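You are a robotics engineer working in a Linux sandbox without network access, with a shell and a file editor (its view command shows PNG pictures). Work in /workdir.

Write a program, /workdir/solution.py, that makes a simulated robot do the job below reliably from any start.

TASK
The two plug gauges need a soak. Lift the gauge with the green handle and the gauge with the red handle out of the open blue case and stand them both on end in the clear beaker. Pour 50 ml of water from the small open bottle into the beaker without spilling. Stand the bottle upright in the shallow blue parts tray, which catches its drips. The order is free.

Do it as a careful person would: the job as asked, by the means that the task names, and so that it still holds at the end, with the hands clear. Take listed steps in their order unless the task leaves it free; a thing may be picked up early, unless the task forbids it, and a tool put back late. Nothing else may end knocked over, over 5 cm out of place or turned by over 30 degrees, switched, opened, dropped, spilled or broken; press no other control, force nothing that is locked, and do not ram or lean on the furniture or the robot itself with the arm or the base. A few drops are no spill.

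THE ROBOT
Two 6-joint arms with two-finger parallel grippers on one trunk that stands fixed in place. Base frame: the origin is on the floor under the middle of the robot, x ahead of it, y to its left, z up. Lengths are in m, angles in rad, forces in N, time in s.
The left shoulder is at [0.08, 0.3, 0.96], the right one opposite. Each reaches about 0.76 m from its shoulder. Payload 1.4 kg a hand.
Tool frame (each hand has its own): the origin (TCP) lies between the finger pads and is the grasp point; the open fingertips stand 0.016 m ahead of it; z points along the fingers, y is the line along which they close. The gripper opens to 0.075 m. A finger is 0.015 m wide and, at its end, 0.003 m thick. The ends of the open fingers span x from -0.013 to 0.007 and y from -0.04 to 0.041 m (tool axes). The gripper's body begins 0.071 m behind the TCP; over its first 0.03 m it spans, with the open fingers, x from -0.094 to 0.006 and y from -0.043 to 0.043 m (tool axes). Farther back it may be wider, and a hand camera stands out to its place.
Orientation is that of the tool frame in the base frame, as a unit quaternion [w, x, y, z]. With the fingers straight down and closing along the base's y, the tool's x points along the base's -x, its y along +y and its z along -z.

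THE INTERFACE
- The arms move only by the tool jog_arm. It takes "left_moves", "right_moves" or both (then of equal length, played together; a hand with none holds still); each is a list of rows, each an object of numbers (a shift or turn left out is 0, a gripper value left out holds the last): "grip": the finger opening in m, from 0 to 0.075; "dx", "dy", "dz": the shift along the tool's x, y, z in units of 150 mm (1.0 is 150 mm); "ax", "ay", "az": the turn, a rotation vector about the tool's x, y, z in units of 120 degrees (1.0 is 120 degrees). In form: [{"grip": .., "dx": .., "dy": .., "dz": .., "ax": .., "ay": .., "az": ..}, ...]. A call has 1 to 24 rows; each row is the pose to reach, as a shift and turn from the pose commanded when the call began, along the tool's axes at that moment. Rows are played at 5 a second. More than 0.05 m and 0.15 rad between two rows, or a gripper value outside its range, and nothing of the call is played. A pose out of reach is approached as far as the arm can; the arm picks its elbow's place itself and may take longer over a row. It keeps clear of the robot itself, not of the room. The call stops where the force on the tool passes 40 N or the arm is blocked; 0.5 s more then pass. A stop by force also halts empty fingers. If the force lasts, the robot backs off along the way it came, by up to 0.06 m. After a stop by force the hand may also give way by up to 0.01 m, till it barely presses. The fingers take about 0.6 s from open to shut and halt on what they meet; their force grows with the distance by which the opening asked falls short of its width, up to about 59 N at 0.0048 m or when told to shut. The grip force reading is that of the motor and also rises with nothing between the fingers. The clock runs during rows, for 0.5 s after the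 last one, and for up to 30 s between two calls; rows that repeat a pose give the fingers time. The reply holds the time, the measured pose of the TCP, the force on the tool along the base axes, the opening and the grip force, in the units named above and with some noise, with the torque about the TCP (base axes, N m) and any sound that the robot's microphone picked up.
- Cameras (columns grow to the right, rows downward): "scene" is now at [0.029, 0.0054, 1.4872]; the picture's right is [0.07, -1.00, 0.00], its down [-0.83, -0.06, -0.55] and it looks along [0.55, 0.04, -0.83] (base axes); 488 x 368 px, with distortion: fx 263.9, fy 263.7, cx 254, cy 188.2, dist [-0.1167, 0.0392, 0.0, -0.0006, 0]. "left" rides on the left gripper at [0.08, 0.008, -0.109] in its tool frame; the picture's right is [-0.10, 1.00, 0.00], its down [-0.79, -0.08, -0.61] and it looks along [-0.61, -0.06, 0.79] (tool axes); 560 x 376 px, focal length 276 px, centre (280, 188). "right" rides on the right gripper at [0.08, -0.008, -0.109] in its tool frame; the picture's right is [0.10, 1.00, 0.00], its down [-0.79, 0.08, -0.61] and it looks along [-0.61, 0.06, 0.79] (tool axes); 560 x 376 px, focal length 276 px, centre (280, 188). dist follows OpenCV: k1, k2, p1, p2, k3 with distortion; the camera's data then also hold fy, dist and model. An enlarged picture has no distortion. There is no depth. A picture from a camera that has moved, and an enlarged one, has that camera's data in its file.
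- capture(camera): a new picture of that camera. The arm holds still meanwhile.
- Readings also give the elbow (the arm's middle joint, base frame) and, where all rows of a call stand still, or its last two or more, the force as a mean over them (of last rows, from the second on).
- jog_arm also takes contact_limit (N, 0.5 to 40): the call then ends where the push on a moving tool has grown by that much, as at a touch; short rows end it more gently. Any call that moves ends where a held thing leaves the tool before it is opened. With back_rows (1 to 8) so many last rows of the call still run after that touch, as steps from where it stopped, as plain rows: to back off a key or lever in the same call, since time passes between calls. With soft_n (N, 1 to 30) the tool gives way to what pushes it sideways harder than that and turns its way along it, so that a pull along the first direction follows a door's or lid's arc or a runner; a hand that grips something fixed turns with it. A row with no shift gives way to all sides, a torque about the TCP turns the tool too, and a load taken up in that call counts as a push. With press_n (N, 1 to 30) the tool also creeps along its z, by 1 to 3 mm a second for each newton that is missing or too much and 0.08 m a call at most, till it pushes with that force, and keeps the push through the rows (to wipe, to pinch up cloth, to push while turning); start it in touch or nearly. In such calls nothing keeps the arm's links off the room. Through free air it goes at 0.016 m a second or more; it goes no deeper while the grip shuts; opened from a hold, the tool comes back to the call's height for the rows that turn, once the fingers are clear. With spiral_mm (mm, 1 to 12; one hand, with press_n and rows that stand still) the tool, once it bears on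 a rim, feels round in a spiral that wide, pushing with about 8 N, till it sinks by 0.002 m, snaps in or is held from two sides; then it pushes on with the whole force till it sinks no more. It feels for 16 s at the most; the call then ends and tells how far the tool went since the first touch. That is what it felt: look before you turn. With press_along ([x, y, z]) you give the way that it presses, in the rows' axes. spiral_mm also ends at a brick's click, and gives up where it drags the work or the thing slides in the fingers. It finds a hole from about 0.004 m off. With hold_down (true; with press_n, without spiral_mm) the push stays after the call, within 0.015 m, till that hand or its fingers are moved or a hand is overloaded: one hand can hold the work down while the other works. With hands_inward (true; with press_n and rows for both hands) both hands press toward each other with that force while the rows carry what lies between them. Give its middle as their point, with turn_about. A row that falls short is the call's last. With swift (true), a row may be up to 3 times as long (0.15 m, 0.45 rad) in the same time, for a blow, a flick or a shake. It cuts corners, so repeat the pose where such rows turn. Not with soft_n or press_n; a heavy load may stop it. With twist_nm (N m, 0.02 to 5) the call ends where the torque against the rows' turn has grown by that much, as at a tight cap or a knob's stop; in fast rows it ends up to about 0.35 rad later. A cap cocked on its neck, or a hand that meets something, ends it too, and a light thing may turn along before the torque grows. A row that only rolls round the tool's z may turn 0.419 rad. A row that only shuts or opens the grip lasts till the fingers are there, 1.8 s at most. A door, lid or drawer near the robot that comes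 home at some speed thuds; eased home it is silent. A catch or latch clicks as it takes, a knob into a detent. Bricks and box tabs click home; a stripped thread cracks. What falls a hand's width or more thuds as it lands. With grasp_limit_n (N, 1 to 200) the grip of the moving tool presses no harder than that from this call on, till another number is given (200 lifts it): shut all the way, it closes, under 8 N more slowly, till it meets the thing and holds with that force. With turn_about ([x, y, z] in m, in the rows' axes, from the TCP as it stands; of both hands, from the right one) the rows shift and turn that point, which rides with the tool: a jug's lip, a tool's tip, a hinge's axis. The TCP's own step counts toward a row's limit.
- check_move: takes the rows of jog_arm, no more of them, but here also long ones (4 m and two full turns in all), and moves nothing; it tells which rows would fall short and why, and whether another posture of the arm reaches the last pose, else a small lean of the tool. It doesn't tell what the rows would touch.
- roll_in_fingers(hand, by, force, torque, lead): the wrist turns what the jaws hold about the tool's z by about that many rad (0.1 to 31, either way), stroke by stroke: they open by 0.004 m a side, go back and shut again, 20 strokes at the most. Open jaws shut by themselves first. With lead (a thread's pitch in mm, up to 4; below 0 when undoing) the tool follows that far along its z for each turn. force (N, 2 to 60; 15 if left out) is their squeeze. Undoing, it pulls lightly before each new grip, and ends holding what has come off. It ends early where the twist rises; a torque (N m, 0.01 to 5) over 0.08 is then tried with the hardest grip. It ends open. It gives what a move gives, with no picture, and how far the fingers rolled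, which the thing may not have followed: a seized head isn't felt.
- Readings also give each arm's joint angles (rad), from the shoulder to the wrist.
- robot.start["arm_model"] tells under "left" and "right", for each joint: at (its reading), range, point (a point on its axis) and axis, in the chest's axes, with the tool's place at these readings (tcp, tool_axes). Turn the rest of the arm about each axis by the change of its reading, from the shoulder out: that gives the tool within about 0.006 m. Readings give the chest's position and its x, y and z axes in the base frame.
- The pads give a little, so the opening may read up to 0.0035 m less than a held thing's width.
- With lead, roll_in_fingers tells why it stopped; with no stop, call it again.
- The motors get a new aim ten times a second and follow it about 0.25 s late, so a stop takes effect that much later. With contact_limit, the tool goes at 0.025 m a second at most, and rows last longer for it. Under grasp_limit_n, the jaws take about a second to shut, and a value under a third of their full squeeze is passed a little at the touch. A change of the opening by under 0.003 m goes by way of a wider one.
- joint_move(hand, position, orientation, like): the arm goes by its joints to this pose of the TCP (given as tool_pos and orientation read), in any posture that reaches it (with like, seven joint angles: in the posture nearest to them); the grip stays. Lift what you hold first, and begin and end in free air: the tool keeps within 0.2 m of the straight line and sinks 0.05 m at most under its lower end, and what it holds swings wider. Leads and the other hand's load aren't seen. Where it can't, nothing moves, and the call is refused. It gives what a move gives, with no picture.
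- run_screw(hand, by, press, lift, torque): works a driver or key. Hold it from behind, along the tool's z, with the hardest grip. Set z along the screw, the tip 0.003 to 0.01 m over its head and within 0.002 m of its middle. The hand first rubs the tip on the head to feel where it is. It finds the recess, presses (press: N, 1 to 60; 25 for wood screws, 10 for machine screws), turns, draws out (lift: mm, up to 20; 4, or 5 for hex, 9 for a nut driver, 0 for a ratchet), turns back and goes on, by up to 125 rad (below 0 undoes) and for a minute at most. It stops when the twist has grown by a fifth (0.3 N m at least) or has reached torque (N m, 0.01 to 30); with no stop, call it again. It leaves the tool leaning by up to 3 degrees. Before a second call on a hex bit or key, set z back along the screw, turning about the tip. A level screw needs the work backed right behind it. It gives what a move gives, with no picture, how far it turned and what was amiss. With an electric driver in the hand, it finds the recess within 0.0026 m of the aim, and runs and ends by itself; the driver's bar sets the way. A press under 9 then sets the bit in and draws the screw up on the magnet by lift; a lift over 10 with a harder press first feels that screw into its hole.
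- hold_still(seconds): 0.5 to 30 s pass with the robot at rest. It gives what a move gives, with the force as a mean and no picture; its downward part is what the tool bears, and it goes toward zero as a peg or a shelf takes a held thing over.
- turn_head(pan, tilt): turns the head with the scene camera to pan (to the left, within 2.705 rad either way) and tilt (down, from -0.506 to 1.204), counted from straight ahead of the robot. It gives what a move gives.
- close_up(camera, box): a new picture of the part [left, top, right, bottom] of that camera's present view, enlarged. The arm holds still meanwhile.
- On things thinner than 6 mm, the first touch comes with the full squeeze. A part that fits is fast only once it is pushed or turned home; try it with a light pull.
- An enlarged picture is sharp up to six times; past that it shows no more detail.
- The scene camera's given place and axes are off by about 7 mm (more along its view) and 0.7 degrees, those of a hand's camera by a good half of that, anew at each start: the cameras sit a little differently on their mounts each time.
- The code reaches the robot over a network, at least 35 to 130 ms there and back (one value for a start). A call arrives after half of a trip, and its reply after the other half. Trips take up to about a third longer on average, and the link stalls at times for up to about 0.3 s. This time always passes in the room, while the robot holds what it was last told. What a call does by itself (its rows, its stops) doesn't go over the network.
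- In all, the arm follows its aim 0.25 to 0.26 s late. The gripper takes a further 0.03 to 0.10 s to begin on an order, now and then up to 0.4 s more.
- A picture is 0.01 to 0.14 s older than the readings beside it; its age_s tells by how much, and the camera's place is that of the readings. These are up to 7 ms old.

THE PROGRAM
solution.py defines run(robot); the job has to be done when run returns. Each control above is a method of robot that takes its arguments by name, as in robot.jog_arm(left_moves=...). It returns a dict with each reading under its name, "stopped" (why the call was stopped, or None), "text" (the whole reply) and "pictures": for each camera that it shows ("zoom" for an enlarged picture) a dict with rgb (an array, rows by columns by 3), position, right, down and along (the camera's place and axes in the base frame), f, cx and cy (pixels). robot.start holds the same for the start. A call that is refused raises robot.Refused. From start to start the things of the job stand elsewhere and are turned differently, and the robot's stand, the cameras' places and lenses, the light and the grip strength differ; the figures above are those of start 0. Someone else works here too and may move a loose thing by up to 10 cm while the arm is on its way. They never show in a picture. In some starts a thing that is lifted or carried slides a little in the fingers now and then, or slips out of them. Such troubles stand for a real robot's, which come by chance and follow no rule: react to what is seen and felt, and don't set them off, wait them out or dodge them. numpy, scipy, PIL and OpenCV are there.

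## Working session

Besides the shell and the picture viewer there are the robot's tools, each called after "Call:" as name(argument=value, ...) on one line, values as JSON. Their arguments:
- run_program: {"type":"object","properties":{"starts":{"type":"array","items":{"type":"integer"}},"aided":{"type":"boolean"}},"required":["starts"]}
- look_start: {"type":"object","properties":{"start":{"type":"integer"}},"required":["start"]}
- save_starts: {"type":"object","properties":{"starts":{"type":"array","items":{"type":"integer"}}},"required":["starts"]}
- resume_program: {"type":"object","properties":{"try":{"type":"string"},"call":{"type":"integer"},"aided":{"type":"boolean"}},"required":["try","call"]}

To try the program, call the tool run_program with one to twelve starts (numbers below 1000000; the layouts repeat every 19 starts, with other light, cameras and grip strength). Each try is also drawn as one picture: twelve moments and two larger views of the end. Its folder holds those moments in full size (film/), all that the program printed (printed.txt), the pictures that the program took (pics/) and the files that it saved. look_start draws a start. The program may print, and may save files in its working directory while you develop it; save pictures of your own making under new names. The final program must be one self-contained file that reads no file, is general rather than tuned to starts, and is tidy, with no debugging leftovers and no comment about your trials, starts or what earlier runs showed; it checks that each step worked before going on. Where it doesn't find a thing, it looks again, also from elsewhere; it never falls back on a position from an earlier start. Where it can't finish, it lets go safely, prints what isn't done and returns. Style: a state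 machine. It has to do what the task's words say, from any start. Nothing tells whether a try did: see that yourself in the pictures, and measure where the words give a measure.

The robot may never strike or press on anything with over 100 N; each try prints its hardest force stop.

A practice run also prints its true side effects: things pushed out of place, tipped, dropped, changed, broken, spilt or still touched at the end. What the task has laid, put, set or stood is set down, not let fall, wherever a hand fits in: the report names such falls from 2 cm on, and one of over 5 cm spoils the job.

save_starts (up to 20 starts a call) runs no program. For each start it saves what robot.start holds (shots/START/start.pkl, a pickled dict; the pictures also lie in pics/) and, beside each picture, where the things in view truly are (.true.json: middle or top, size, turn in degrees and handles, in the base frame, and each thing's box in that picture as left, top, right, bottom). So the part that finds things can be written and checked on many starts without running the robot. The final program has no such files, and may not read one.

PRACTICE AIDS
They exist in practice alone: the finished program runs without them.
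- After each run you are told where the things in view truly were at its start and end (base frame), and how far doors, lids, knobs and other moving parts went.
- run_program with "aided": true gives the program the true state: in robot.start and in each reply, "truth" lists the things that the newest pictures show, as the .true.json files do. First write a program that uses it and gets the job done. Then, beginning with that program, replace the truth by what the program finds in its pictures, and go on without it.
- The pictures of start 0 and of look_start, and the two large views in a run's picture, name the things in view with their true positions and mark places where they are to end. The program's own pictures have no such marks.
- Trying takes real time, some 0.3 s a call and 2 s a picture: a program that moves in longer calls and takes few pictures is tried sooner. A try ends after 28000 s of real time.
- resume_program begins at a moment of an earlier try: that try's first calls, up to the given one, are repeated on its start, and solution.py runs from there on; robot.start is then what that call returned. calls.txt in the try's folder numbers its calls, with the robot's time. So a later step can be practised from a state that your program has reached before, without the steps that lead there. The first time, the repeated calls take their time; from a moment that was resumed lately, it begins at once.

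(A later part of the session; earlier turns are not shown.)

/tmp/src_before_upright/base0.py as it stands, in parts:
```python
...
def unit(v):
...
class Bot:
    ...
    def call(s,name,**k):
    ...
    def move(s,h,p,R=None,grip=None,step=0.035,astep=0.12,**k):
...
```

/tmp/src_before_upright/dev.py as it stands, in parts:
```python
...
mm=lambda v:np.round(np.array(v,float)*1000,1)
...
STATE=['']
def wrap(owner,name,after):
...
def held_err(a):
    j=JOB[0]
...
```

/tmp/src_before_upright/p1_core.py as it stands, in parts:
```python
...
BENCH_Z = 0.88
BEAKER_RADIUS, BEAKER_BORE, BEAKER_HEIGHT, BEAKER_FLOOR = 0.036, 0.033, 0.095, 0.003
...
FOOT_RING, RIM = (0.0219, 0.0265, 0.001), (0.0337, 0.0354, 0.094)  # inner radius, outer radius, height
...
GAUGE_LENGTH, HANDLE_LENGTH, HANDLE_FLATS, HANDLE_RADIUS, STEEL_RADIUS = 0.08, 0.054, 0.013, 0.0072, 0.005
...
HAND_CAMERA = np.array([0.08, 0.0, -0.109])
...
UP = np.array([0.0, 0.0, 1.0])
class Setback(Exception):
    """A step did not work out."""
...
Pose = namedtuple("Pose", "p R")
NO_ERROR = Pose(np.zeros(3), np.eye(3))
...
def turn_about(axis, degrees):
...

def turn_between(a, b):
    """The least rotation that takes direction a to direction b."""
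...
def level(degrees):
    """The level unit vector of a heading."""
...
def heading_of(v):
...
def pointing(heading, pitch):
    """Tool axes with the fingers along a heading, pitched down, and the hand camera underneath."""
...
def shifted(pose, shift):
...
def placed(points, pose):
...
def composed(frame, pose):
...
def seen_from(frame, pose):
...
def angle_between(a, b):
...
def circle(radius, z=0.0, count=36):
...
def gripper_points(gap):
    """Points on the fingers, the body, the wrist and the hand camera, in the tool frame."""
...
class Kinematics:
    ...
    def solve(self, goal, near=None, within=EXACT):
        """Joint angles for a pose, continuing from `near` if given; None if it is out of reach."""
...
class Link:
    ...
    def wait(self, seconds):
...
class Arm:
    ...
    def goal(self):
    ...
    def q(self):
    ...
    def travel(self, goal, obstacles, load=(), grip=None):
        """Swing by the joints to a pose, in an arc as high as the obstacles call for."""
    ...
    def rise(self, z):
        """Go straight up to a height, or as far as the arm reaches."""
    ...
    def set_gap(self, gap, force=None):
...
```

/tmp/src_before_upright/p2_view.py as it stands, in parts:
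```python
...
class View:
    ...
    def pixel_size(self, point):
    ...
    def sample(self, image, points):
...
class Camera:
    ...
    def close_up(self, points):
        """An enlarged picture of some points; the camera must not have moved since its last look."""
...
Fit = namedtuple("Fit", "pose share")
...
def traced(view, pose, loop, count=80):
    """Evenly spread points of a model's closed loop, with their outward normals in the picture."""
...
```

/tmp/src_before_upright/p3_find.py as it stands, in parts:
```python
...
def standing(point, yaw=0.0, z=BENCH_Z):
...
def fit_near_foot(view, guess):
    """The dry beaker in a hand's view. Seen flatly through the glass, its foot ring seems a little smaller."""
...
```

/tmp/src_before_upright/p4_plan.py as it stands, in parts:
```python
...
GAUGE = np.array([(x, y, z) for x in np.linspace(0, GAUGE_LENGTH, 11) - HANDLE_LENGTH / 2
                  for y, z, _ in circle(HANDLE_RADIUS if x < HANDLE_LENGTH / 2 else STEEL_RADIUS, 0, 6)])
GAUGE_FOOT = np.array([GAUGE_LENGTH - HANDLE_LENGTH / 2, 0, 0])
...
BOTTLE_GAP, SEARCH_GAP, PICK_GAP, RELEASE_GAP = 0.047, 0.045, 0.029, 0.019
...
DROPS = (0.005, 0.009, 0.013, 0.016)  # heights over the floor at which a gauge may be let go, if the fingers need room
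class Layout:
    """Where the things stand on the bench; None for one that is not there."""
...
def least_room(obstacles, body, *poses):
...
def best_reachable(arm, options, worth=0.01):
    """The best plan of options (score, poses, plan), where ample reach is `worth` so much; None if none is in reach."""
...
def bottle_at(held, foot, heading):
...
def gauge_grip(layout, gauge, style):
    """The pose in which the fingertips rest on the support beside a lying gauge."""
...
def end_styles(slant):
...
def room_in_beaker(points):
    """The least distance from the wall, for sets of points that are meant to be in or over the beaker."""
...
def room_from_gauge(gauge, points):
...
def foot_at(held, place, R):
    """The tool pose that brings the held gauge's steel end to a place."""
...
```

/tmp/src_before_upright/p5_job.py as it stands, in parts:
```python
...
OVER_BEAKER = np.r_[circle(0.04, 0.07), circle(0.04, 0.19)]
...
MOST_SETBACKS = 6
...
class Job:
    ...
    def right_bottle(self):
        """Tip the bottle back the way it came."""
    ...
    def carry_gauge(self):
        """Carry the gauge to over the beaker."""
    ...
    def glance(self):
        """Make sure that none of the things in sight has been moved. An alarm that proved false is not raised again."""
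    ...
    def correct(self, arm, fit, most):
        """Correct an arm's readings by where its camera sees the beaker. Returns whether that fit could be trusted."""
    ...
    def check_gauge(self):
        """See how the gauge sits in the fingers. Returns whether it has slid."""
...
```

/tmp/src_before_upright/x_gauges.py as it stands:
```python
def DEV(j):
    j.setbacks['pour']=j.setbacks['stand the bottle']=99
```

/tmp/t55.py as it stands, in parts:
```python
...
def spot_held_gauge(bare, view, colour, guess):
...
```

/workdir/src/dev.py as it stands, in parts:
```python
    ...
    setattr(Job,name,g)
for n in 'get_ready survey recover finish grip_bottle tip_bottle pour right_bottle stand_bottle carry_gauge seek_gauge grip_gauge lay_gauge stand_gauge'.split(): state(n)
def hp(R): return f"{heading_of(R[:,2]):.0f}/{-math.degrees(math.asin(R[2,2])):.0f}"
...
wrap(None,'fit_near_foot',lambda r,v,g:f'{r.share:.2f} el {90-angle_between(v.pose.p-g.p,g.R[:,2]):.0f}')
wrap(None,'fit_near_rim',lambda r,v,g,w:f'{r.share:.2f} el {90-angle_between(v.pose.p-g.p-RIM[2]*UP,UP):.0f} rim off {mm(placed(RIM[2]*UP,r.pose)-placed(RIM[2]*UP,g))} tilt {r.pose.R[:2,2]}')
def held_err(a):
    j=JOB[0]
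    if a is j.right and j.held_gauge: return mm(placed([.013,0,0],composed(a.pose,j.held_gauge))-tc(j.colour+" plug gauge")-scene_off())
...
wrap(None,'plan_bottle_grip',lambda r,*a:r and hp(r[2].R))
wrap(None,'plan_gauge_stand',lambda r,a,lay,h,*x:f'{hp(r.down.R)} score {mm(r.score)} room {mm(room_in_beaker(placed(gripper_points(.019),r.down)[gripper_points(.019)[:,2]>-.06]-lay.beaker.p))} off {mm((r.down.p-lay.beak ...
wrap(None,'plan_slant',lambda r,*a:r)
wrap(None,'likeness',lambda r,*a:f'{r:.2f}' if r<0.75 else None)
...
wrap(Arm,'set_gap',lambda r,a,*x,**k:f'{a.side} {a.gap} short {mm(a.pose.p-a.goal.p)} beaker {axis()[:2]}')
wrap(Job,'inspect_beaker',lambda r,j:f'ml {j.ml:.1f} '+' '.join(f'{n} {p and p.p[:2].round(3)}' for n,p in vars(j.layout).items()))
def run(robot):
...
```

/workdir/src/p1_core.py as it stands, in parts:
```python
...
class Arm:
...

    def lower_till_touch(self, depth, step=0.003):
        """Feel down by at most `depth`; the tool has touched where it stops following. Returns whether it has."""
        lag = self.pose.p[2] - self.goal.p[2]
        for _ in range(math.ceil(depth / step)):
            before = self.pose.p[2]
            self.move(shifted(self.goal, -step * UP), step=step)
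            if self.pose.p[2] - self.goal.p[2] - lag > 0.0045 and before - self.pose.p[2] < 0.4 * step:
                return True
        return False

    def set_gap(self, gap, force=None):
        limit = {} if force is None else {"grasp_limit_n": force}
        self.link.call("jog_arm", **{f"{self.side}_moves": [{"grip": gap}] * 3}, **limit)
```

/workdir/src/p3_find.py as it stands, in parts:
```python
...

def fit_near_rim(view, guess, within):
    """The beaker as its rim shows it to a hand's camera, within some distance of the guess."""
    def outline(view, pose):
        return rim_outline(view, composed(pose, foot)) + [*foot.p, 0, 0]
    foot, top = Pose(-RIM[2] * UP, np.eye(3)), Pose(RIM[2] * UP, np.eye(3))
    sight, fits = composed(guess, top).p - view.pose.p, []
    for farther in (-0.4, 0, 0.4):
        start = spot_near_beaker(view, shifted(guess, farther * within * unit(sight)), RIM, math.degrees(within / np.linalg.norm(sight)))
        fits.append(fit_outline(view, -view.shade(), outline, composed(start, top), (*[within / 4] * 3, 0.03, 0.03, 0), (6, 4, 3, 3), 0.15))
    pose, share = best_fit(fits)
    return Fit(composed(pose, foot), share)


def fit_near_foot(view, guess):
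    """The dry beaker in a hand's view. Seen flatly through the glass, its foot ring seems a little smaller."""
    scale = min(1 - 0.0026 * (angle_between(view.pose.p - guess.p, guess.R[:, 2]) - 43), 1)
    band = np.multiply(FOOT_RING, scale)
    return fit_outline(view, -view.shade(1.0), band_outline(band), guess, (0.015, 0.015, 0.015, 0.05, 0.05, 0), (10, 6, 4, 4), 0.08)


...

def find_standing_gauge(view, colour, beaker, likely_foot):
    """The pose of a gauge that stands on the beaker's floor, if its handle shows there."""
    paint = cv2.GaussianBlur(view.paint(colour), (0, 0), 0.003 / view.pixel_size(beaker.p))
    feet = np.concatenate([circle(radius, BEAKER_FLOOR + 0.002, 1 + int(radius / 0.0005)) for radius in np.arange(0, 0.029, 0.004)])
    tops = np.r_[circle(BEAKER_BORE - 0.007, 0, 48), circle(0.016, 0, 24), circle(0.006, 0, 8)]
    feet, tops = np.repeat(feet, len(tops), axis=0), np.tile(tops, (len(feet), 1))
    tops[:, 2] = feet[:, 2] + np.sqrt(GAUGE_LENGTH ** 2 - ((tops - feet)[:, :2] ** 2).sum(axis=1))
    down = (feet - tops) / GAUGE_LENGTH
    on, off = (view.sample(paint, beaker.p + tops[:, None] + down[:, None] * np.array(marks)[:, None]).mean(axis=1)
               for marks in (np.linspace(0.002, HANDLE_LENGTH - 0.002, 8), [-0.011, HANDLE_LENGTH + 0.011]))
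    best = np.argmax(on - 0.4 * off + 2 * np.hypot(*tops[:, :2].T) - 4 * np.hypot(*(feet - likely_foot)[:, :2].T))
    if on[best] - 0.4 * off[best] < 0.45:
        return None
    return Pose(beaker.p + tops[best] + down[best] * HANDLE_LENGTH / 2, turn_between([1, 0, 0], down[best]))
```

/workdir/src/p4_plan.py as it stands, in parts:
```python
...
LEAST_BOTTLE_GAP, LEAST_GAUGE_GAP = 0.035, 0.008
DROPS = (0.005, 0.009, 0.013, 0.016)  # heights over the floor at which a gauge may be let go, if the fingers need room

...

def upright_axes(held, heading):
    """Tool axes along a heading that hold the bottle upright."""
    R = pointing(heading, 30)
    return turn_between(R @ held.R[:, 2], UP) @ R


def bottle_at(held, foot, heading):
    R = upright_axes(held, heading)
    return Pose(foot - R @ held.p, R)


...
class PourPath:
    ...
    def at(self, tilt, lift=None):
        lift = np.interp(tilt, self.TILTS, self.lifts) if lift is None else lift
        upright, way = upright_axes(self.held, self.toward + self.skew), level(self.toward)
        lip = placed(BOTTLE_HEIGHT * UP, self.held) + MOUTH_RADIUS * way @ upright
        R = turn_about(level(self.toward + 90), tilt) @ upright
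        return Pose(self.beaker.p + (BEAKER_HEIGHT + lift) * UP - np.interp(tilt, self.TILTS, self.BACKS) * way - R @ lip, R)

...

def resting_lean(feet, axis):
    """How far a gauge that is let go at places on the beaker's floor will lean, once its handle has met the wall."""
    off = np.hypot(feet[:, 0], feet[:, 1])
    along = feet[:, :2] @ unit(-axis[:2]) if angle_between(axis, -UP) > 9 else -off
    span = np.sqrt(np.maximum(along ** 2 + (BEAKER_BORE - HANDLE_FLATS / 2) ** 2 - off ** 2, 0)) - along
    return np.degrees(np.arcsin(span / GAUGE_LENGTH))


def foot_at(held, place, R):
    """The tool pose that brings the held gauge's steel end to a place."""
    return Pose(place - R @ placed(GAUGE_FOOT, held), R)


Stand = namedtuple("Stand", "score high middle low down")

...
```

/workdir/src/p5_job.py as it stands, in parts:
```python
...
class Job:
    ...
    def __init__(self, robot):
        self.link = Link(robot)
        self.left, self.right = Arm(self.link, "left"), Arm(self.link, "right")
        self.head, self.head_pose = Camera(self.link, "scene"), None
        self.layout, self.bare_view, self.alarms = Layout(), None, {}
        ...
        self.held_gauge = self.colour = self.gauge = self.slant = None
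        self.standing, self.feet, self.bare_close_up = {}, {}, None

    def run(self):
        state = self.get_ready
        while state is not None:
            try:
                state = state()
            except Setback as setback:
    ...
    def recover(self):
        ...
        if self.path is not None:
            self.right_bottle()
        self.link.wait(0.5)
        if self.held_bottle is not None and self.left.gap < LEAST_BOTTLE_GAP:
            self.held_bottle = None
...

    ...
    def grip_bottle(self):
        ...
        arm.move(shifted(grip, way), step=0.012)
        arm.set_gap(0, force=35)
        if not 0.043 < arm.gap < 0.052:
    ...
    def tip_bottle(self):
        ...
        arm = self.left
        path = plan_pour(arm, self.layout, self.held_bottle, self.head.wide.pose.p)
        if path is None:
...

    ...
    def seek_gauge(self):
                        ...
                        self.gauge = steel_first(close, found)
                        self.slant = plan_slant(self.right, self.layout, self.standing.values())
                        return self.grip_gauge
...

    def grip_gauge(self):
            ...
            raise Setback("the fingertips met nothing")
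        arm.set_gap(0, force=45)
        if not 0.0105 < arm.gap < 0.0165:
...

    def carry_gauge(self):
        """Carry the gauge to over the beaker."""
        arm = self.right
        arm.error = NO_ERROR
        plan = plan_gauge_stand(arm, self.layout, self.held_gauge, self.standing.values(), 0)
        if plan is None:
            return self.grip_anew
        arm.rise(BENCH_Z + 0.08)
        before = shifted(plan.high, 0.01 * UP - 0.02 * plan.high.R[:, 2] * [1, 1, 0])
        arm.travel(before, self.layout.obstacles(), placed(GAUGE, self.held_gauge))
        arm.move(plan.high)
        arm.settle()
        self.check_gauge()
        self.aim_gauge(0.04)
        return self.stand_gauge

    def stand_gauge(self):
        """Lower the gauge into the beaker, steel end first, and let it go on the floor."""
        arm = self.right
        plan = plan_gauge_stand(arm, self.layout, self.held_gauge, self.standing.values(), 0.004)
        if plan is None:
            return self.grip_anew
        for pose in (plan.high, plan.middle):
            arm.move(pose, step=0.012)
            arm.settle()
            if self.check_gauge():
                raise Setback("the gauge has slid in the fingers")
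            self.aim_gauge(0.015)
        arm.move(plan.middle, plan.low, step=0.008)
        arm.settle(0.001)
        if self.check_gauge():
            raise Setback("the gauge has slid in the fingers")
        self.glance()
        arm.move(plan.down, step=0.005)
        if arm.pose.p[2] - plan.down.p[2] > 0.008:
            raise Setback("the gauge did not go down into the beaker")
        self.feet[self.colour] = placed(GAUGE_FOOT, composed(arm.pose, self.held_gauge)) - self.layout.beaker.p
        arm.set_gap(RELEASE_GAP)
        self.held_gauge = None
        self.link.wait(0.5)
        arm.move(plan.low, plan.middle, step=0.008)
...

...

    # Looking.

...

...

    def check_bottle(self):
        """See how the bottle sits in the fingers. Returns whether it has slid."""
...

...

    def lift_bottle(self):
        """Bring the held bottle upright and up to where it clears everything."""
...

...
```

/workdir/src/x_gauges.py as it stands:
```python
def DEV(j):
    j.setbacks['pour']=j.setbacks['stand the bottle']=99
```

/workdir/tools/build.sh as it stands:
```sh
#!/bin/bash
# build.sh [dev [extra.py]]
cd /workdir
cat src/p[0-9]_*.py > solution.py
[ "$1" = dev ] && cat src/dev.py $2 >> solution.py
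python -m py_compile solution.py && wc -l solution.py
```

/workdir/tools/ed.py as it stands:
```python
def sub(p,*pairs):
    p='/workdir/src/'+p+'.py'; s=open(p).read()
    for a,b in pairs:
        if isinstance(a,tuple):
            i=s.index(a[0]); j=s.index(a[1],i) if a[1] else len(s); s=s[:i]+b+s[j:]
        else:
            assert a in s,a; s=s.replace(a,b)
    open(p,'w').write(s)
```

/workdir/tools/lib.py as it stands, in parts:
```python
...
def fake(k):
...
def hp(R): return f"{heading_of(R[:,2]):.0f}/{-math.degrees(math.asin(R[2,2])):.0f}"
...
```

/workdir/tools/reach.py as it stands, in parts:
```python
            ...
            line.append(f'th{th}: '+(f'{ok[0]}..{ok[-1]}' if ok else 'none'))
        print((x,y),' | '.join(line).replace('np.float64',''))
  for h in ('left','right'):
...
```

```bash
cd /workdir; cat > /tmp/e1.py <<'E'
exec(open('/workdir/tools/ed.py').read())
sub('p1_core',
('''    def lower_till_touch(self''','''    def creep(self, *poses):
        """Go slowly through the poses; each leg makes up for the lag that the leg before it ended with."""
        for pose in poses:
            self.move(shifted(pose, np.clip(self.goal.p - self.pose.p, -0.01, 0.01)), step=0.005)

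    def lower_till_touch(self'''),
(('''    def set_gap(self''',None),'''    def set_gap(self, gap):
        self.link.call("jog_arm", **{f"{self.side}_moves": [{"grip": gap}]})

    def squeeze(self, force):
        self.link.call("jog_arm", **{f"{self.side}_moves": [{"grip": 0}] * 3}, grasp_limit_n=force)
'''))
sub('p3_find',
(('def fit_near_rim(','def fit_near_foot('),'''def fit_near_rim(view, beaker, sight, within):
    """The beaker as the near side of its rim shows it to a hand just over it.

    The beaker is known to lie on a line of sight through the guess, within some distance. The search is by random
    tries, which narrow in on the best ones; a try shifts the rim in three ways and tilts it in two.
    """
    top, radius, bead = standing(beaker.p, z=BENCH_Z + RIM[2]), (RIM[0] + RIM[1]) / 2, (RIM[1] - RIM[0]) / 2
    across = unit(np.cross(sight, top.p - view.pose.p))
    ways, span = np.array([np.cross(across, unit(sight)), across, unit(sight)]), np.array([0.001, 0.006, within, 0.1, 0.1])
    marks = traced(view, top, circle(radius, 0, 120), 70)
    near = marks[:, :2] @ unit((view.pose.p - top.p)[:2]) / radius
    marks = np.r_[marks[near > -0.4] * [1, 1, 1, -1, -1], marks[(near > -0.4) & (near < 0.8)]]
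    points, outward = marks[:, :3], marks[:, 3:] @ view.pose.R[:, :2].T
    random = np.random.default_rng(0)
    tries = random.uniform(-1, 1, (15000, 5)) * span
    for blur, scatter in ((0.0006, 0.15), (0.0004, 0.07), (0.0003, 0.03), (0.0002, 0)):
        shade = view.shade(blur / view.pixel_size(top.p))
        middles, tilts = top.p + tries[:, :3] @ ways, Rotation.from_rotvec(tries[:, 3:] @ np.eye(2, 3)).as_matrix()
        light, dark = (view.sample(shade, middles[:, None] + (points + off * outward) @ tilts.transpose(0, 2, 1))
                       for off in (bead + 0.0003 + blur, bead - 0.0003 - blur))
        scores = np.clip((light - dark) / 0.3, -0.6, 1).mean(axis=1) - 0.01 * ((tries / span) ** 2).sum(axis=1)
        best = np.argsort(-scores)[:30]
        tries = np.repeat(tries[best], 100, axis=0) + scatter * random.normal(0, (0.007, 0.008, 0.01, 0.15, 0.15), (3000, 5))
    return Fit(Pose(middles[best[0]] - RIM[2] * tilts[best[0], :, 2], tilts[best[0]]), scores[best[0]])


'''),
('def find_standing_gauge(','''def spot_held_gauge(bare, view, colour, guess):
    """The shift across the line of sight that brings a held gauge to where it shows, or None if it is hidden.

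    It shows as a change from the bare view: a coloured handle that ends in lighter steel.
    """
    rays = view.rays(np.dstack(np.meshgrid(*map(np.arange, view.size))))
    before = np.dstack([bare.sample(channel, view.pose.p + rays) for channel in cv2.split(bare.rgb)])
    change = cv2.GaussianBlur(np.log((view.rgb + 8) / (before + 8)), (0, 0), 1.2)
    change = np.minimum(np.abs(change - np.median(change, axis=(0, 1))).max(axis=2) / 0.3, 1)
    joint, down = placed([HANDLE_LENGTH / 2, 0, 0], guess), guess.R[:, 0]
    side, sight = unit(np.cross(down, joint - view.pose.p)), turn_between(UP, joint - view.pose.p)
    shifts = np.array(list(itertools.product(np.arange(-0.04, 0.04, 0.0008), repeat=2))) @ sight[:, :2].T

    def mean(image, alongs, besides):
        points = [joint + along * down + beside * side for along, beside in itertools.product(alongs, besides)]
        return view.sample(image, shifts[:, None] + points).mean(axis=1)

    handle, steel = (np.linspace(-0.02, -0.004, 4), (-0.005, 0, 0.005)), (np.linspace(0.009, 0.027, 5), (-0.003, 0, 0.003))
    around = (handle[0], (-0.0095, 0.0095)), (steel[0], (-0.0075, 0.0075)), ((0.035, 0.039), steel[1])
    paint, shade = view.paint(colour), view.shade(1.2)
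    scores = mean(change, *handle) + mean(change, *steel) - 2 * np.mean([mean(change, *part) for part in around], axis=0)
    scores += mean(paint, *handle) - mean(paint, *steel) + np.clip(mean(shade, *steel) - mean(shade, *handle), 0, 0.7)
    return shifts[np.argmax(scores)] if scores.max() > 2.2 else None


def find_standing_gauge('''))
sub('p4_plan',
('DROPS = (0.005, 0.009, 0.013, 0.016)','DROPS = (0.009, 0.013, 0.016, 0.019)'),
(('def upright_axes(','def bottle_at('),'''def upright_axes(axis, heading):
    """Tool axes along a heading in which a direction of the tool frame points up."""
    R = pointing(heading, 30)
    return turn_between(R @ axis, UP) @ R


'''),
('R = upright_axes(held, heading)','R = upright_axes(held.R[:, 2], heading)'),
('upright_axes(self.held, self.toward','upright_axes(self.held.R[:, 2], self.toward'),
(('def resting_lean(','def foot_at('),''),
(('Stand = namedtuple(',None),'''def in_beaker(held, spot, R):
    """The tool pose with the gauge over a spot in the beaker in which the hand's camera sees the rim best."""
    pose = foot_at(held, spot, R)
    eye = BENCH_Z + BEAKER_HEIGHT + 0.06 * math.tan(math.asin(-R[2, 2]) - 0.07)
    return shifted(pose, (eye - placed(HAND_CAMERA, pose)[2]) * UP)


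# Tool poses with the gauge over the beaker, a little way in where there is most room, over its spot, and going down there.
Stand = namedtuple("Stand", "score high entry middle way_down")


def plan_gauge_stand(arm, layout, held, standing_gauges, eye, reserve):
    """How to lower the held gauge upright into the beaker, in the head's sight and with reach in reserve.

    The first gauge goes to the far side, which leaves room for the second.
    """
    beaker, obstacles, body, options = layout.beaker.p, layout.obstacles("beaker"), gripper_points(RELEASE_GAP), []
    inner = np.r_[body[(body[:, 2] > -0.04) & (body[:, 0] > -0.012)], placed(GAUGE, held)] - placed(GAUGE_FOOT, held)
    spots = np.array(list(itertools.product(np.arange(-0.014, 0.021, 0.002), np.arange(-0.015, 0.016, 0.003), DROPS)))
    bearing = arm.bearing(beaker)
    for swing, lean in itertools.product((0, 12, 25, 40), (0, 3, -3, -6, -10)):
        heading = max(bearing - 10, heading_of(beaker - eye) + 30) + swing
        R, flatter, half_flatter = (turn_about(level(heading + 90), lean - less) @ upright_axes(-held.R[:, 0], heading)
                                    for less in (0, 12, 5))
        feet = spots @ turn_about(UP, heading).T + BEAKER_FLOOR * UP
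        points = feet[:, None] + np.r_[inner @ R.T, circle(STEEL_RADIUS, -0.008, 6)]
        room = np.min([room_in_beaker(points), *(room_from_gauge(other, beaker + points) for other in standing_gauges)], axis=0)
        scores = np.interp(room, (-0.03, 0.004, 0.0075, 0.03), (-0.06, 0.008, 0.0115, 0.014))
        scores -= np.interp(spots[:, 2], DROPS, (0, 0.001, 0.003, 0.0065)) + np.interp(abs(lean), (0, 3, 10), (0, 0.0015, 0.009))
        scores -= 0 if standing_gauges else 0.5 * np.hypot(spots[:, 0] - 0.016, spots[:, 1])
        best = np.argmax(scores)
        spot = beaker + feet[best]
        down, roomy = foot_at(held, spot, R), spot if standing_gauges else beaker
        around = least_room(obstacles, body, down)
        if room[best] < 0.001 or around < 0.004:
            continue
        way_down = [shifted(down, height * UP) for height in (0.024, 0.012, 0)]
        for cost, over, within in ((0, R, R), (0.0002, flatter, R), (0.0005, flatter, half_flatter)):
            high = foot_at(held, standing(roomy, z=BENCH_Z + BEAKER_HEIGHT + 0.028).p, over)
            score = scores[best] + 0.4 * min(around, 0.016) - 2e-5 * abs(swing - 12) - cost
            plan = Stand(score, high, in_beaker(held, roomy, within), in_beaker(held, spot, within), way_down)
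            options.append((score, [shifted(pose, reserve * level(bearing)) for pose in (way_down[0], plan.middle, high)], plan))
    return best_reachable(arm, options, 0.003)


def plan_slant(arm, layout, standing_gauges, eye):
    """The slant of the fingers to a gauge with which it is best stood in the beaker."""
    def score(slant):
        gauge = standing((0, 0), z=BENCH_Z + 0.007)
        held = seen_from(gauge_grip(Layout(), gauge, end_styles(slant)[0]), gauge)
        plan = plan_gauge_stand(arm, layout, held, standing_gauges, eye, 0.012)
        return -1 if plan is None else plan.score
    return max((22, 26, 30, 34), key=score)
'''))
sub('p5_job',
('arm.set_gap(0, force=35)','arm.squeeze(35)'),('arm.set_gap(0, force=45)','arm.squeeze(45)'),
('plan_slant(self.right, self.layout, self.standing.values())','plan_slant(self.right, self.layout, self.standing.values(), self.eye)'),
('self.head.wide.pose.p','self.eye'),
('''        self.standing, self.feet, self.bare_close_up = {}, {}, None
''','''        self.standing, self.feet, self.bare_close_up = {}, {}, None
        self.error_at_beaker, self.way_out = NO_ERROR, []

    @property
    def eye(self):
        return self.head.wide.pose.p
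'''),
('''            self.right_bottle()
        self.link.wait(0.5)''','''            self.right_bottle()
        self.leave_beaker()
        self.link.wait(0.5)'''),
(('    def carry_gauge(','    # Looking.'),'''    def carry_gauge(self):
        """Carry the gauge to over the beaker, and lower its steel end a little way in."""
        arm = self.right
        arm.error = self.error_at_beaker
        plan = self.plan_stand(0.004)
        if plan is None:
            return self.grip_anew
        arm.rise(BENCH_Z + 0.08)
        arm.travel(plan.high, self.layout.obstacles(), placed(GAUGE, self.held_gauge))
        self.check_gauge()
        self.sight_gauge()
        plan = self.plan_stand(0.002)
        if plan is None:
            return self.grip_anew
        arm.creep(plan.high)
        self.sight_gauge()
        self.way_out = [plan.entry, plan.high]
        arm.creep(plan.high, plan.entry)
        return self.aim_gauge

    def aim_gauge(self):
        """Learn from the beaker's rim exactly where the hand is, and bring the gauge over its spot."""
        arm, entry = self.right, self.way_out[0]
        for height in (0.012, -0.012, None):
            self.check_gauge()
            if self.sight_rim(0.03):
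                break
            if height is None:
                raise Setback("the hand's camera does not see the beaker's rim")
            arm.creep(shifted(entry, height * UP))
        for _ in range(3):
            plan = self.plan_stand(0.002)
            if plan is None:
                return self.grip_anew
            arm.creep(shifted(plan.middle, 0.006 * UP), plan.middle)
            slid, before = self.check_gauge(), arm.pose
            self.sight_rim(0.008)
            if not slid and np.linalg.norm(arm.pose.p - before.p) < 0.006:
                self.error_at_beaker, self.way_down = arm.error, plan.way_down
                return self.stand_gauge
        raise Setback("the gauge does not come to rest over its spot")

    def stand_gauge(self):
        """Lower the gauge to the beaker's floor and let it go."""
        arm, (*above, down) = self.right, self.way_down
        self.way_out = [above[0], *self.way_out]
        arm.creep(*above)
        if self.check_gauge():
            raise Setback("the gauge has slid in the fingers")
        arm.creep(down)
        if arm.pose.p[2] - down.p[2] > 0.007:
            raise Setback("the gauge did not go down into the beaker")
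        self.feet[self.colour] = placed(GAUGE_FOOT, composed(arm.pose, self.held_gauge)) - self.layout.beaker.p
        arm.set_gap(RELEASE_GAP)
        self.held_gauge = None
        self.link.wait(0.5)
        self.leave_beaker()
        return self.survey

    def grip_anew(self):
        print("The gauge sits badly in the fingers; it is laid down to be gripped anew.")
        self.leave_beaker()
        self.setbacks[self.task] += 1
        return self.lay_gauge if self.setbacks[self.task] < MOST_SETBACKS else self.survey

    def plan_stand(self, reserve):
        return plan_gauge_stand(self.right, self.layout, self.held_gauge, self.standing.values(), self.eye, reserve)

'''),
('''    def check_bottle(self):''','''    def sight_gauge(self):
        """Correct the right arm's readings by where the head sees its gauge. Returns the line of sight."""
        arm = self.right
        self.glance()
        view, gauge = self.head.close_up(placed(OVER_BEAKER, self.layout.beaker)), composed(arm.pose, self.held_gauge)
        shift = spot_held_gauge(self.bare_close_up, view, self.colour, gauge)
        if shift is None:
            raise Setback("the head does not see the gauge over the beaker")
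        arm.error = shifted(arm.error, shift)
        return gauge.p + shift - self.eye

    def sight_rim(self, within):
        """Correct the right arm's readings along the head's line of sight too. Returns whether the rim was seen."""
        sight, beaker = self.sight_gauge(), self.layout.beaker
        view = self.right.camera.close_up(placed(circle(0.04 + within / 2, RIM[2]), beaker))
        return self.correct(self.right, fit_near_rim(view, beaker, sight, within), within + 0.01)

    def check_bottle(self):'''),
('''    def lift_bottle(self):''','''    def leave_beaker(self):
        """Take the right hand up out of the beaker, if it is in there."""
        way, self.way_out = [pose for pose in self.way_out if pose.p[2] > self.right.goal.p[2] + 0.004], []
        self.right.move(*way, step=0.008)

    def lift_bottle(self):'''),
('self.error_at_beaker, self.way_out = NO_ERROR, []','self.error_at_beaker, self.way_down, self.way_out = NO_ERROR, [], []'))
sub('dev',
("carry_gauge seek_gauge","carry_gauge aim_gauge grip_anew seek_gauge"),
(("wrap(None,'fit_near_rim'","def held_err"),"""wrap(None,'fit_near_rim',lambda r,v,g,s,w:f'{r.share:.2f} el {90-angle_between(v.pose.p-placed(RIM[2]*UP,r.pose),r.pose.R[:,2]):.0f} rim off {mm(placed(RIM[2]*UP,r.pose)-placed(RIM[2]*UP,g))} tilt {np.degrees(r.pose.R[:2,2]).round(1)}')
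wrap(Job,'sight_gauge',lambda r,j:f'{hp(j.right.pose.R)} error {mm(j.right.error.p)} est-true {held_err(j.right)}')
wrap(Arm,'creep',lambda r,a,*p:f'off {mm(a.pose.p-p[-1].p)} lag {mm(a.pose.p-a.goal.p)} elbow {a.q[2]:.2f}')
"""),
(("wrap(None,'plan_gauge_stand'","wrap(None,'plan_slant'"),"""def stand_note(r,a,lay,h,st,*x):
    if STATE[0]=='seek_gauge': return
    if r is None: return 'None'
    d=r.way_down[-1]; P=placed(np.r_[gripper_points(.019)[gripper_points(.019)[:,2]>-.06],placed(GAUGE,h)],d)
    return f'{hp(d.R)} {hp(r.middle.R)[-3:]} {hp(r.high.R)[-3:]} score {mm(r.score)} room {mm(room_in_beaker(P-lay.beaker.p))} {[float(mm(room_from_gauge(o,P))) for o in st]} foot {mm((placed(GAUGE_FOOT,composed(d,h))-lay.beaker.p)@turn_about(UP,heading_of(d.R[:,2])))} lean {angle_between(d.R@h.R[:,0],-UP):.0f}'
wrap(None,'plan_gauge_stand',stand_note)
"""),
("wrap(Job,'inspect_beaker'","wrap(Arm,'squeeze',lambda r,a,*x,**k:f'{a.side} {a.gap} short {mm(a.pose.p-a.goal.p)}')\nwrap(Job,'inspect_beaker'"))
E
python3 /tmp/e1.py && cat > /tmp/t24.py <<'E'
exec(open('/workdir/tools/lib.py').read())
eye=np.array([.029,.005,1.487])
for k,far in [(1,0),(2,0),(9,0),(17,0),(18,0),(4,0),(10,0),(10,.015),(13,0),(13,.015),(13,.03),(13,.045)]:
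    s,T,L,A,lay=fake(k); lay.bottle=standing(lay.tray.p); t0=time.time(); o=f'{k:2d} {far}'; st=[]
    lay.beaker=shifted(lay.beaker,far*level(A.bearing(lay.beaker.p)))
    for n in range(2):
        sl=plan_slant(A,lay,st,eye); G=standing((.44,-.28),100,.887); held=seen_from(gauge_grip(Layout(),G,end_styles(sl)[0]),G)
        r=plan_gauge_stand(A,lay,held,st,eye,.004)
        if r is None: o+=' None'; break
        d=r.way_down[-1]; g=composed(d,held); ft=placed(GAUGE_FOOT,g)
        fg=gripper_points(.019); P=placed(np.r_[fg[fg[:,2]>-.06],placed(GAUGE,held)],d)
        o+=f" | sl{sl} {hp(d.R)}{hp(r.middle.R)[-3:]}{hp(r.high.R)[-3:]} room {room_in_beaker(P-lay.beaker.p)*1000:.1f} {[round(room_from_gauge(x,P)*1000,1) for x in st]} foot {np.round((ft-lay.beaker.p)@turn_about(UP,heading_of(d.R[:,2]))*1000)} mid {(placed(GAUGE_FOOT,composed(r.middle,held))[2]-.88)*1000:.0f} elbow {A.kinematics.solve(d)[2]:.2f} {A.kinematics.solve(r.middle)[2]:.2f}"
        ft[2]=.883; st.append(Pose(ft+UP*GAUGE_FOOT[0],turn_between([1,0,0],-UP)))
    print(o.replace('np.float64',''),f'{time.time()-t0:.1f}s')
E
python3 /tmp/t24.py
```

```text
 1 0 | sl34 50/34/34/34 room 6.8 [] foot [16.  0. 12.] mid 51 elbow 1.58 1.46 | sl34 50/34/34/34 room 5.3 [(7.0)] foot [-4. -0. 16.] mid 51 elbow 1.68 1.57 7.5s
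 2 0 | sl34 44/34/34/34 room 6.8 [] foot [16.  0. 12.] mid 51 elbow 1.70 1.58 | sl34 44/34/34/34 room 5.3 [(7.0)] foot [-4. -0. 16.] mid 51 elbow 1.79 1.68 7.9s
 9 0 | sl34 52/34/34/34 room 6.8 [] foot [16.  0. 12.] mid 51 elbow 1.74 1.61 | sl34 52/34/34/34 room 5.3 [(7.0)] foot [-4.  0. 16.] mid 51 elbow 1.82 1.71 8.4s
17 0 | sl34 44/34/34/22 room 6.8 [] foot [16.  0. 12.] mid 51 elbow 1.28 1.13 | sl34 44/34/34/34 room 5.3 [(7.0)] foot [-4. -0. 16.] mid 51 elbow 1.40 1.27 7.2s
18 0 | sl34 49/34/34/22 room 6.8 [] foot [16. -0. 12.] mid 51 elbow 1.11 0.93 | sl34 49/34/34/22 room 5.3 [(7.0)] foot [-4. -0. 16.] mid 51 elbow 1.24 1.11 7.7s
 4 0 | sl34 32/34/29/22 room 6.8 [] foot [16.  0. 12.] mid 57 elbow 0.86 0.96 | sl34 32/34/34/22 room 5.3 [(7.0)] foot [-4.  0. 16.] mid 51 elbow 1.05 0.88 8.3s
10 0 | sl30 39/30/25/18 room 6.4 [] foot [16.  0. 12.] mid 63 elbow 0.97 1.03 | sl34 39/34/29/22 room 5.3 [(7.0)] foot [-4. -0. 16.] mid 57 elbow 0.98 1.07 8.7s
10 0.015 | sl30 40/30/25/18 room 6.4 [] foot [16. -0. 12.] mid 63 elbow 0.80 0.88 | sl34 40/34/29/22 room 5.3 [(7.0)] foot [-4. -0. 16.] mid 57 elbow 0.82 0.93 11.3s
13 0 | sl26 40/26/21/14 room 6.8 [] foot [16. -0. 16.] mid 68 elbow 0.80 0.88 | sl30 40/30/25/18 room 3.8 [(7.0)] foot [-4.  0. 16.] mid 63 elbow 0.85 0.94 10.6s
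13 0.015 | sl22 41/22/17/10 room 6.8 [] foot [16. -0. 19.] mid 74 elbow 0.79 0.85 | sl26 41/26/21/14 room 4.5 [(7.0)] foot [-4. -0. 19.] mid 68 elbow 0.85 0.93 10.8s
13 0.03 | sl26 41/20/151/8 room 4.9 [] foot [16. -0. 19.] mid 77 elbow 0.79 0.84 | sl22 41/22/17/10 room 3.7 [(3.2)] foot [ 0.  0. 19.] mid 74 elbow 0.80 0.86 14.4s
13 0.045 | sl26 42/16/112/4 room 3.8 [] foot [16.  0. 22.] mid 83 elbow 0.82 0.85 | sl22 42/19/142/7 room 4.2 [(4.8)] foot [ 0. -0. 22.] mid 78 elbow 0.77 0.83 11.9s
```

```bash
cd /workdir; tools/build.sh dev src/x_gauges.py; cat tools/lg.sh
```

```text
1881 solution.py
#!/bin/bash
# short log of runs
for d in "$@"; do for r in /workdir/runs/$d; do echo "#### $r"; grep -v "fit_rim\|fit_foot_ring\|fit_standing_bottle\|fit_held_bottle\|== survey\|fit_fingertips\|== right_b\|== pour\|== tip_b" $r/log.txt | sed 's/ stand the//; s/ gauge$//; s/case \[.*//' | cut -c1-${W:-175}; done; done
```

Call:
run_program(starts=[1,4,10,13,18], aided=true)

```text
start 1: the program ran to its end; ended at 287 s after 225 calls; force stops 0; side effects: none; picture: runs/021_start1/film.png
truly, at the start (base frame, m): green plug gauge middle [0.541, -0.15, 0.89], turned 180.0 degrees; sample beaker middle [0.46, 0.067, 0.927], turned -81.0 degrees; red plug gauge middle [0.491, -0.15, 0.89], turned 180.0 degrees; small water bottle middle [0.579, 0.091, 0.95], turned -14.0 degrees; parts tray top [0.43, 0.208, 0.884], turned 173.0 degrees; blue parts tray middle [0.43, 0.208, 0.889], turned 173.0 degrees; water bottle cap middle [0.45, 0.45, 0.887], turned -180.0 degrees; gauge case catch middle [0.449, -0.128, 0.905], slid to 0.022 (shut 0.0, open 0.022); blue gauge case middle [0.519, -0.15, 0.894], turned -180.0 degrees; gauge case lid middle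 [0.606, -0.151, 0.971], turned to 105.0 degrees (shut 0.0, open 105.0); belt speed dial middle [0.545, 0.59, 0.946], turned to 0.0 degrees (shut -90.0, open 90.0)
truly, at the end (base frame, m): green plug gauge middle [0.459, 0.062, 0.924], turned 64.0 degrees; sample beaker middle [0.46, 0.067, 0.927], turned -81.0 degrees; red plug gauge middle [0.471, 0.081, 0.924], turned 95.0 degrees; small water bottle middle [0.579, 0.091, 0.95], turned -14.0 degrees; parts tray top [0.43, 0.208, 0.884], turned 173.0 degrees; belt emergency stop middle [0.455, 0.59, 0.961], slid to 0.0 (shut 0.0, open 0.008); water bottle cap middle [0.45, 0.45, 0.887], turned -180.0 degrees; belt speed dial middle [0.545, 0.59, 0.946], turned to 0.0 degrees (shut -90.0, open 90.0); blue parts tray middle [0.43, 0.208, 0.889], turned 173.0 degrees; right lane switch middle [0.545, 0.685, 0.943], turned to 0.0 degrees (shut -45.0, open 45.0)
truly, parts that move: gauge case catch slides from 0 (shut) to 22 (open) mm: 22 at the start, 22 to 22 on the way, 22 at the end; gauge case lid turns from 0 (shut) to 105 (open) degrees: 105 at the start, 105 to 105 on the way, 105 at the end; belt speed dial turns from -90 (shut) to 90 (open) degrees: 0 at the start, 0 to 0 on the way, 0 at the end; belt emergency stop slides from 0 (shut) to 8 (open) mm: 0 at the start, 0 to 0 on the way, 0 at the end; right lane switch turns from -45 (shut) to 45 (open) degrees: 0 at the start, 0 to 0 on the way, 0 at the end
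Setback in 'stand the green gauge': the head does not see the gauge over the beaker
0 ml are in the beaker. Not done: pour, stand the bottle.

start 4: the program ran to its end; ended at 348 s after 275 calls; force stops 0; side effects: none; picture: runs/021_start4/film.png
truly, at the start (base frame, m): green plug gauge middle [0.591, -0.2, 0.89], turned 180.0 degrees; sample beaker middle [0.61, 0.029, 0.927], turned -43.0 degrees; red plug gauge middle [0.541, -0.2, 0.89], turned 180.0 degrees; small water bottle middle [0.615, 0.133, 0.95], turned -118.0 degrees; parts tray top [0.461, 0.14, 0.884], turned 84.0 degrees; blue parts tray middle [0.461, 0.14, 0.889], turned 84.0 degrees; gauge case catch middle [0.499, -0.178, 0.905], slid to 0.022 (shut 0.0, open 0.022); blue gauge case middle [0.569, -0.2, 0.894], turned -180.0 degrees; belt emergency stop middle [0.505, 0.54, 0.961], slid to 0.0 (shut 0.0, open 0.008); gauge case lid middle [0.656, -0.201, 0.971], turned to 105.0 degrees (shut 0.0, open 105.0); belt speed dial middle [0.595, 0.54, 0.946], turned to 0.0 degrees (shut -90.0, open 90.0); right lane switch middle [0.595, 0.635, 0.943], turned to 0.0 degrees (shut -45.0, open 45.0)
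truly, at the end (base frame, m): green plug gauge middle [0.604, 0.027, 0.924], turned 154.0 degrees; sample beaker middle [0.609, 0.029, 0.927], turned -44.0 degrees; red plug gauge middle [0.628, 0.038, 0.924], turned 153.0 degrees; small water bottle middle [0.615, 0.133, 0.95], turned -118.0 degrees; parts tray top [0.461, 0.14, 0.884], turned 84.0 degrees; belt emergency stop middle [0.505, 0.54, 0.961], slid to 0.0 (shut 0.0, open 0.008); water bottle cap middle [0.5, 0.4, 0.887], turned -180.0 degrees; belt speed dial middle [0.595, 0.54, 0.946], turned to 0.0 degrees (shut -90.0, open 90.0); right lane switch middle [0.595, 0.635, 0.943], turned to 0.0 degrees (shut -45.0, open 45.0); gauge case catch middle [0.5, -0.178, 0.905], slid to 0.022 (shut 0.0, open 0.022)
truly, parts that move: gauge case catch slides from 0 (shut) to 22 (open) mm: 22 at the start, 22 to 22 on the way, 22 at the end; belt emergency stop slides from 0 (shut) to 8 (open) mm: 0 at the start, 0 to 0 on the way, 0 at the end; gauge case lid turns from 0 (shut) to 105 (open) degrees: 105 at the start, 105 to 105 on the way, 105 at the end; belt speed dial turns from -90 (shut) to 90 (open) degrees: 0 at the start, 0 to 0 on the way, 0 at the end; right lane switch turns from -45 (shut) to 45 (open) degrees: 0 at the start, 0 to 0 on the way, 0 at the end
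Setback in 'stand the red gauge': the right arm stopped short: stopped in row 4 (right hand): the held thing left the tool; the commanded pose is now the measured one
Setback in 'stand the red gauge': the right arm stopped short: stopped in row 2 (right hand): the held thing left the tool; the commanded pose is now the measured one
Setback in 'stand the green gauge': the right arm stopped short: stopped in row 3 (right hand): the held thing left the tool; the commanded pose is now the measured one
0 ml are in the beaker. Not done: pour, stand the bottle.

start 10: the program ran to its end; ended at 249 s after 193 calls; force stops 0; side effects: none; picture: runs/021_start10/film.png
truly, at the start (base frame, m): green plug gauge middle [0.591, -0.1, 0.89], turned 180.0 degrees; sample beaker middle [0.574, 0.095, 0.927], turned -62.0 degrees; red plug gauge middle [0.541, -0.1, 0.89], turned 180.0 degrees; small water bottle middle [0.575, 0.377, 0.95], turned 160.0 degrees; parts tray top [0.465, 0.241, 0.884], turned 176.0 degrees; blue parts tray middle [0.465, 0.241, 0.889], turned 176.0 degrees; water bottle cap middle [0.5, 0.5, 0.887], turned -180.0 degrees; gauge case catch middle [0.499, -0.078, 0.905], slid to 0.022 (shut 0.0, open 0.022); blue gauge case middle [0.569, -0.1, 0.894], turned -180.0 degrees; belt emergency stop middle [0.505, 0.64, 0.961], slid to 0.0 (shut 0.0, open 0.008); gauge case lid middle [0.656, -0.101, 0.971], turned to 105.0 degrees (shut 0.0, open 105.0); belt speed dial middle [0.595, 0.64, 0.946], turned to 0.0 degrees (shut -90.0, open 90.0)
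truly, at the end (base frame, m): green plug gauge middle [0.572, 0.093, 0.924], turned 99.0 degrees; sample beaker middle [0.574, 0.095, 0.927], turned -62.0 degrees; red plug gauge middle [0.583, 0.105, 0.924], turned 100.0 degrees; small water bottle middle [0.575, 0.377, 0.95], turned 160.0 degrees; parts tray top [0.465, 0.241, 0.884], turned 176.0 degrees; water bottle cap middle [0.5, 0.5, 0.887], turned -180.0 degrees; belt emergency stop middle [0.505, 0.64, 0.961], slid to 0.0 (shut 0.0, open 0.008); blue parts tray middle [0.465, 0.241, 0.889], turned 176.0 degrees; belt speed dial middle [0.595, 0.64, 0.946], turned to 0.0 degrees (shut -90.0, open 90.0)
truly, parts that move: gauge case catch slides from 0 (shut) to 22 (open) mm: 22 at the start, 22 to 22 on the way, 22 at the end; belt emergency stop slides from 0 (shut) to 8 (open) mm: 0 at the start, 0 to 0 on the way, 0 at the end; gauge case lid turns from 0 (shut) to 105 (open) degrees: 105 at the start, 105 to 105 on the way, 105 at the end; belt speed dial turns from -90 (shut) to 90 (open) degrees: 0 at the start, 0 to 0 on the way, 0 at the end
0 ml are in the beaker. Not done: pour, stand the bottle.

start 13: the program ran to its end; ended at 268 s after 202 calls; force stops 0; side effects: none; picture: runs/021_start13/film.png
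truly, at the start (base frame, m): green plug gauge middle [0.541, -0.1, 0.89], turned 180.0 degrees; sample beaker middle [0.601, 0.108, 0.927], turned -99.0 degrees; red plug gauge middle [0.491, -0.1, 0.89], turned 180.0 degrees; small water bottle middle [0.605, 0.271, 0.95], turned -53.0 degrees; parts tray top [0.458, 0.126, 0.884], turned -163.0 degrees; blue parts tray middle [0.458, 0.126, 0.889], turned -163.0 degrees; water bottle cap middle [0.45, 0.5, 0.887], turned -180.0 degrees; gauge case catch middle [0.449, -0.078, 0.905], slid to 0.022 (shut 0.0, open 0.022); blue gauge case middle [0.519, -0.1, 0.894], turned -180.0 degrees; gauge case lid middle [0.606, -0.101, 0.971], turned to 105.0 degrees (shut 0.0, open 105.0); belt emergency stop middle [0.455, 0.64, 0.961], slid to 0.0 (shut 0.0, open 0.008); belt speed dial middle [0.545, 0.64, 0.946], turned to 0.0 degrees (shut -90.0, open 90.0)
truly, at the end (base frame, m): green plug gauge middle [0.596, 0.105, 0.924], turned 99.0 degrees; sample beaker middle [0.601, 0.108, 0.927], turned -99.0 degrees; red plug gauge middle [0.614, 0.116, 0.924], turned 96.0 degrees; small water bottle middle [0.605, 0.271, 0.95], turned -53.0 degrees; parts tray top [0.458, 0.126, 0.884], turned -163.0 degrees; water bottle cap middle [0.45, 0.5, 0.887], turned -180.0 degrees; belt emergency stop middle [0.455, 0.64, 0.961], slid to 0.0 (shut 0.0, open 0.008); belt speed dial middle [0.545, 0.64, 0.946], turned to 0.0 degrees (shut -90.0, open 90.0); right lane switch middle [0.545, 0.735, 0.943], turned to 0.0 degrees (shut -45.0, open 45.0)
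truly, parts that move: gauge case catch slides from 0 (shut) to 22 (open) mm: 22 at the start, 22 to 22 on the way, 22 at the end; gauge case lid turns from 0 (shut) to 105 (open) degrees: 105 at the start, 104.8 to 105 on the way, 104.8 at the end; belt emergency stop slides from 0 (shut) to 8 (open) mm: 0 at the start, 0 to 0 on the way, 0 at the end; belt speed dial turns from -90 (shut) to 90 (open) degrees: 0 at the start, 0 to 0 on the way, 0 at the end; right lane switch turns from -45 (shut) to 45 (open) degrees: 0 at the start, 0 to 0 on the way, 0 at the end
0 ml are in the beaker. Not done: pour, stand the bottle.

start 18: the program ran to its end; ended at 280 s after 223 calls; force stops 0; side effects: none; picture: runs/021_start18/film.png
truly, at the start (base frame, m): green plug gauge middle [0.541, -0.15, 0.89], turned 180.0 degrees; sample beaker middle [0.552, 0.065, 0.927], turned -107.0 degrees; red plug gauge middle [0.491, -0.15, 0.89], turned 180.0 degrees; small water bottle middle [0.575, 0.16, 0.95], turned -31.0 degrees; parts tray top [0.431, 0.211, 0.884], turned -108.0 degrees; blue parts tray middle [0.431, 0.211, 0.889], turned -108.0 degrees; water bottle cap middle [0.45, 0.45, 0.887], turned -180.0 degrees; gauge case catch middle [0.449, -0.128, 0.905], slid to 0.022 (shut 0.0, open 0.022); blue gauge case middle [0.519, -0.15, 0.894], turned -180.0 degrees; gauge case lid middle [0.606, -0.151, 0.971], turned to 105.0 degrees (shut 0.0, open 105.0); belt speed dial middle [0.545, 0.59, 0.946], turned to 0.0 degrees (shut -90.0, open 90.0)
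truly, at the end (base frame, m): green plug gauge middle [0.545, 0.059, 0.924], turned 103.0 degrees; sample beaker middle [0.552, 0.065, 0.927], turned -107.0 degrees; red plug gauge middle [0.562, 0.076, 0.924], turned 103.0 degrees; small water bottle middle [0.575, 0.16, 0.95], turned -31.0 degrees; parts tray top [0.431, 0.211, 0.884], turned -108.0 degrees; water bottle cap middle [0.45, 0.45, 0.887], turned -180.0 degrees; belt emergency stop middle [0.455, 0.59, 0.961], slid to 0.0 (shut 0.0, open 0.008); belt speed dial middle [0.545, 0.59, 0.946], turned to 0.0 degrees (shut -90.0, open 90.0); blue parts tray middle [0.431, 0.211, 0.889], turned -108.0 degrees; right lane switch middle [0.545, 0.685, 0.943], turned to 0.0 degrees (shut -45.0, open 45.0)
truly, parts that move: gauge case catch slides from 0 (shut) to 22 (open) mm: 22 at the start, 22 to 22 on the way, 22 at the end; gauge case lid turns from 0 (shut) to 105 (open) degrees: 105 at the start, 105 to 105 on the way, 105 at the end; belt speed dial turns from -90 (shut) to 90 (open) degrees: 0 at the start, 0 to 0 on the way, 0 at the end; right lane switch turns from -45 (shut) to 45 (open) degrees: 0 at the start, 0 to 0 on the way, 0 at the end; belt emergency stop slides from 0 (shut) to 8 (open) mm: 0 at the start, 0 to 0 on the way, 0 at the end
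Setback in 'stand the green gauge': the fingers missed the gauge's handle
0 ml are in the beaker. Not done: pour, stand the bottle.
```

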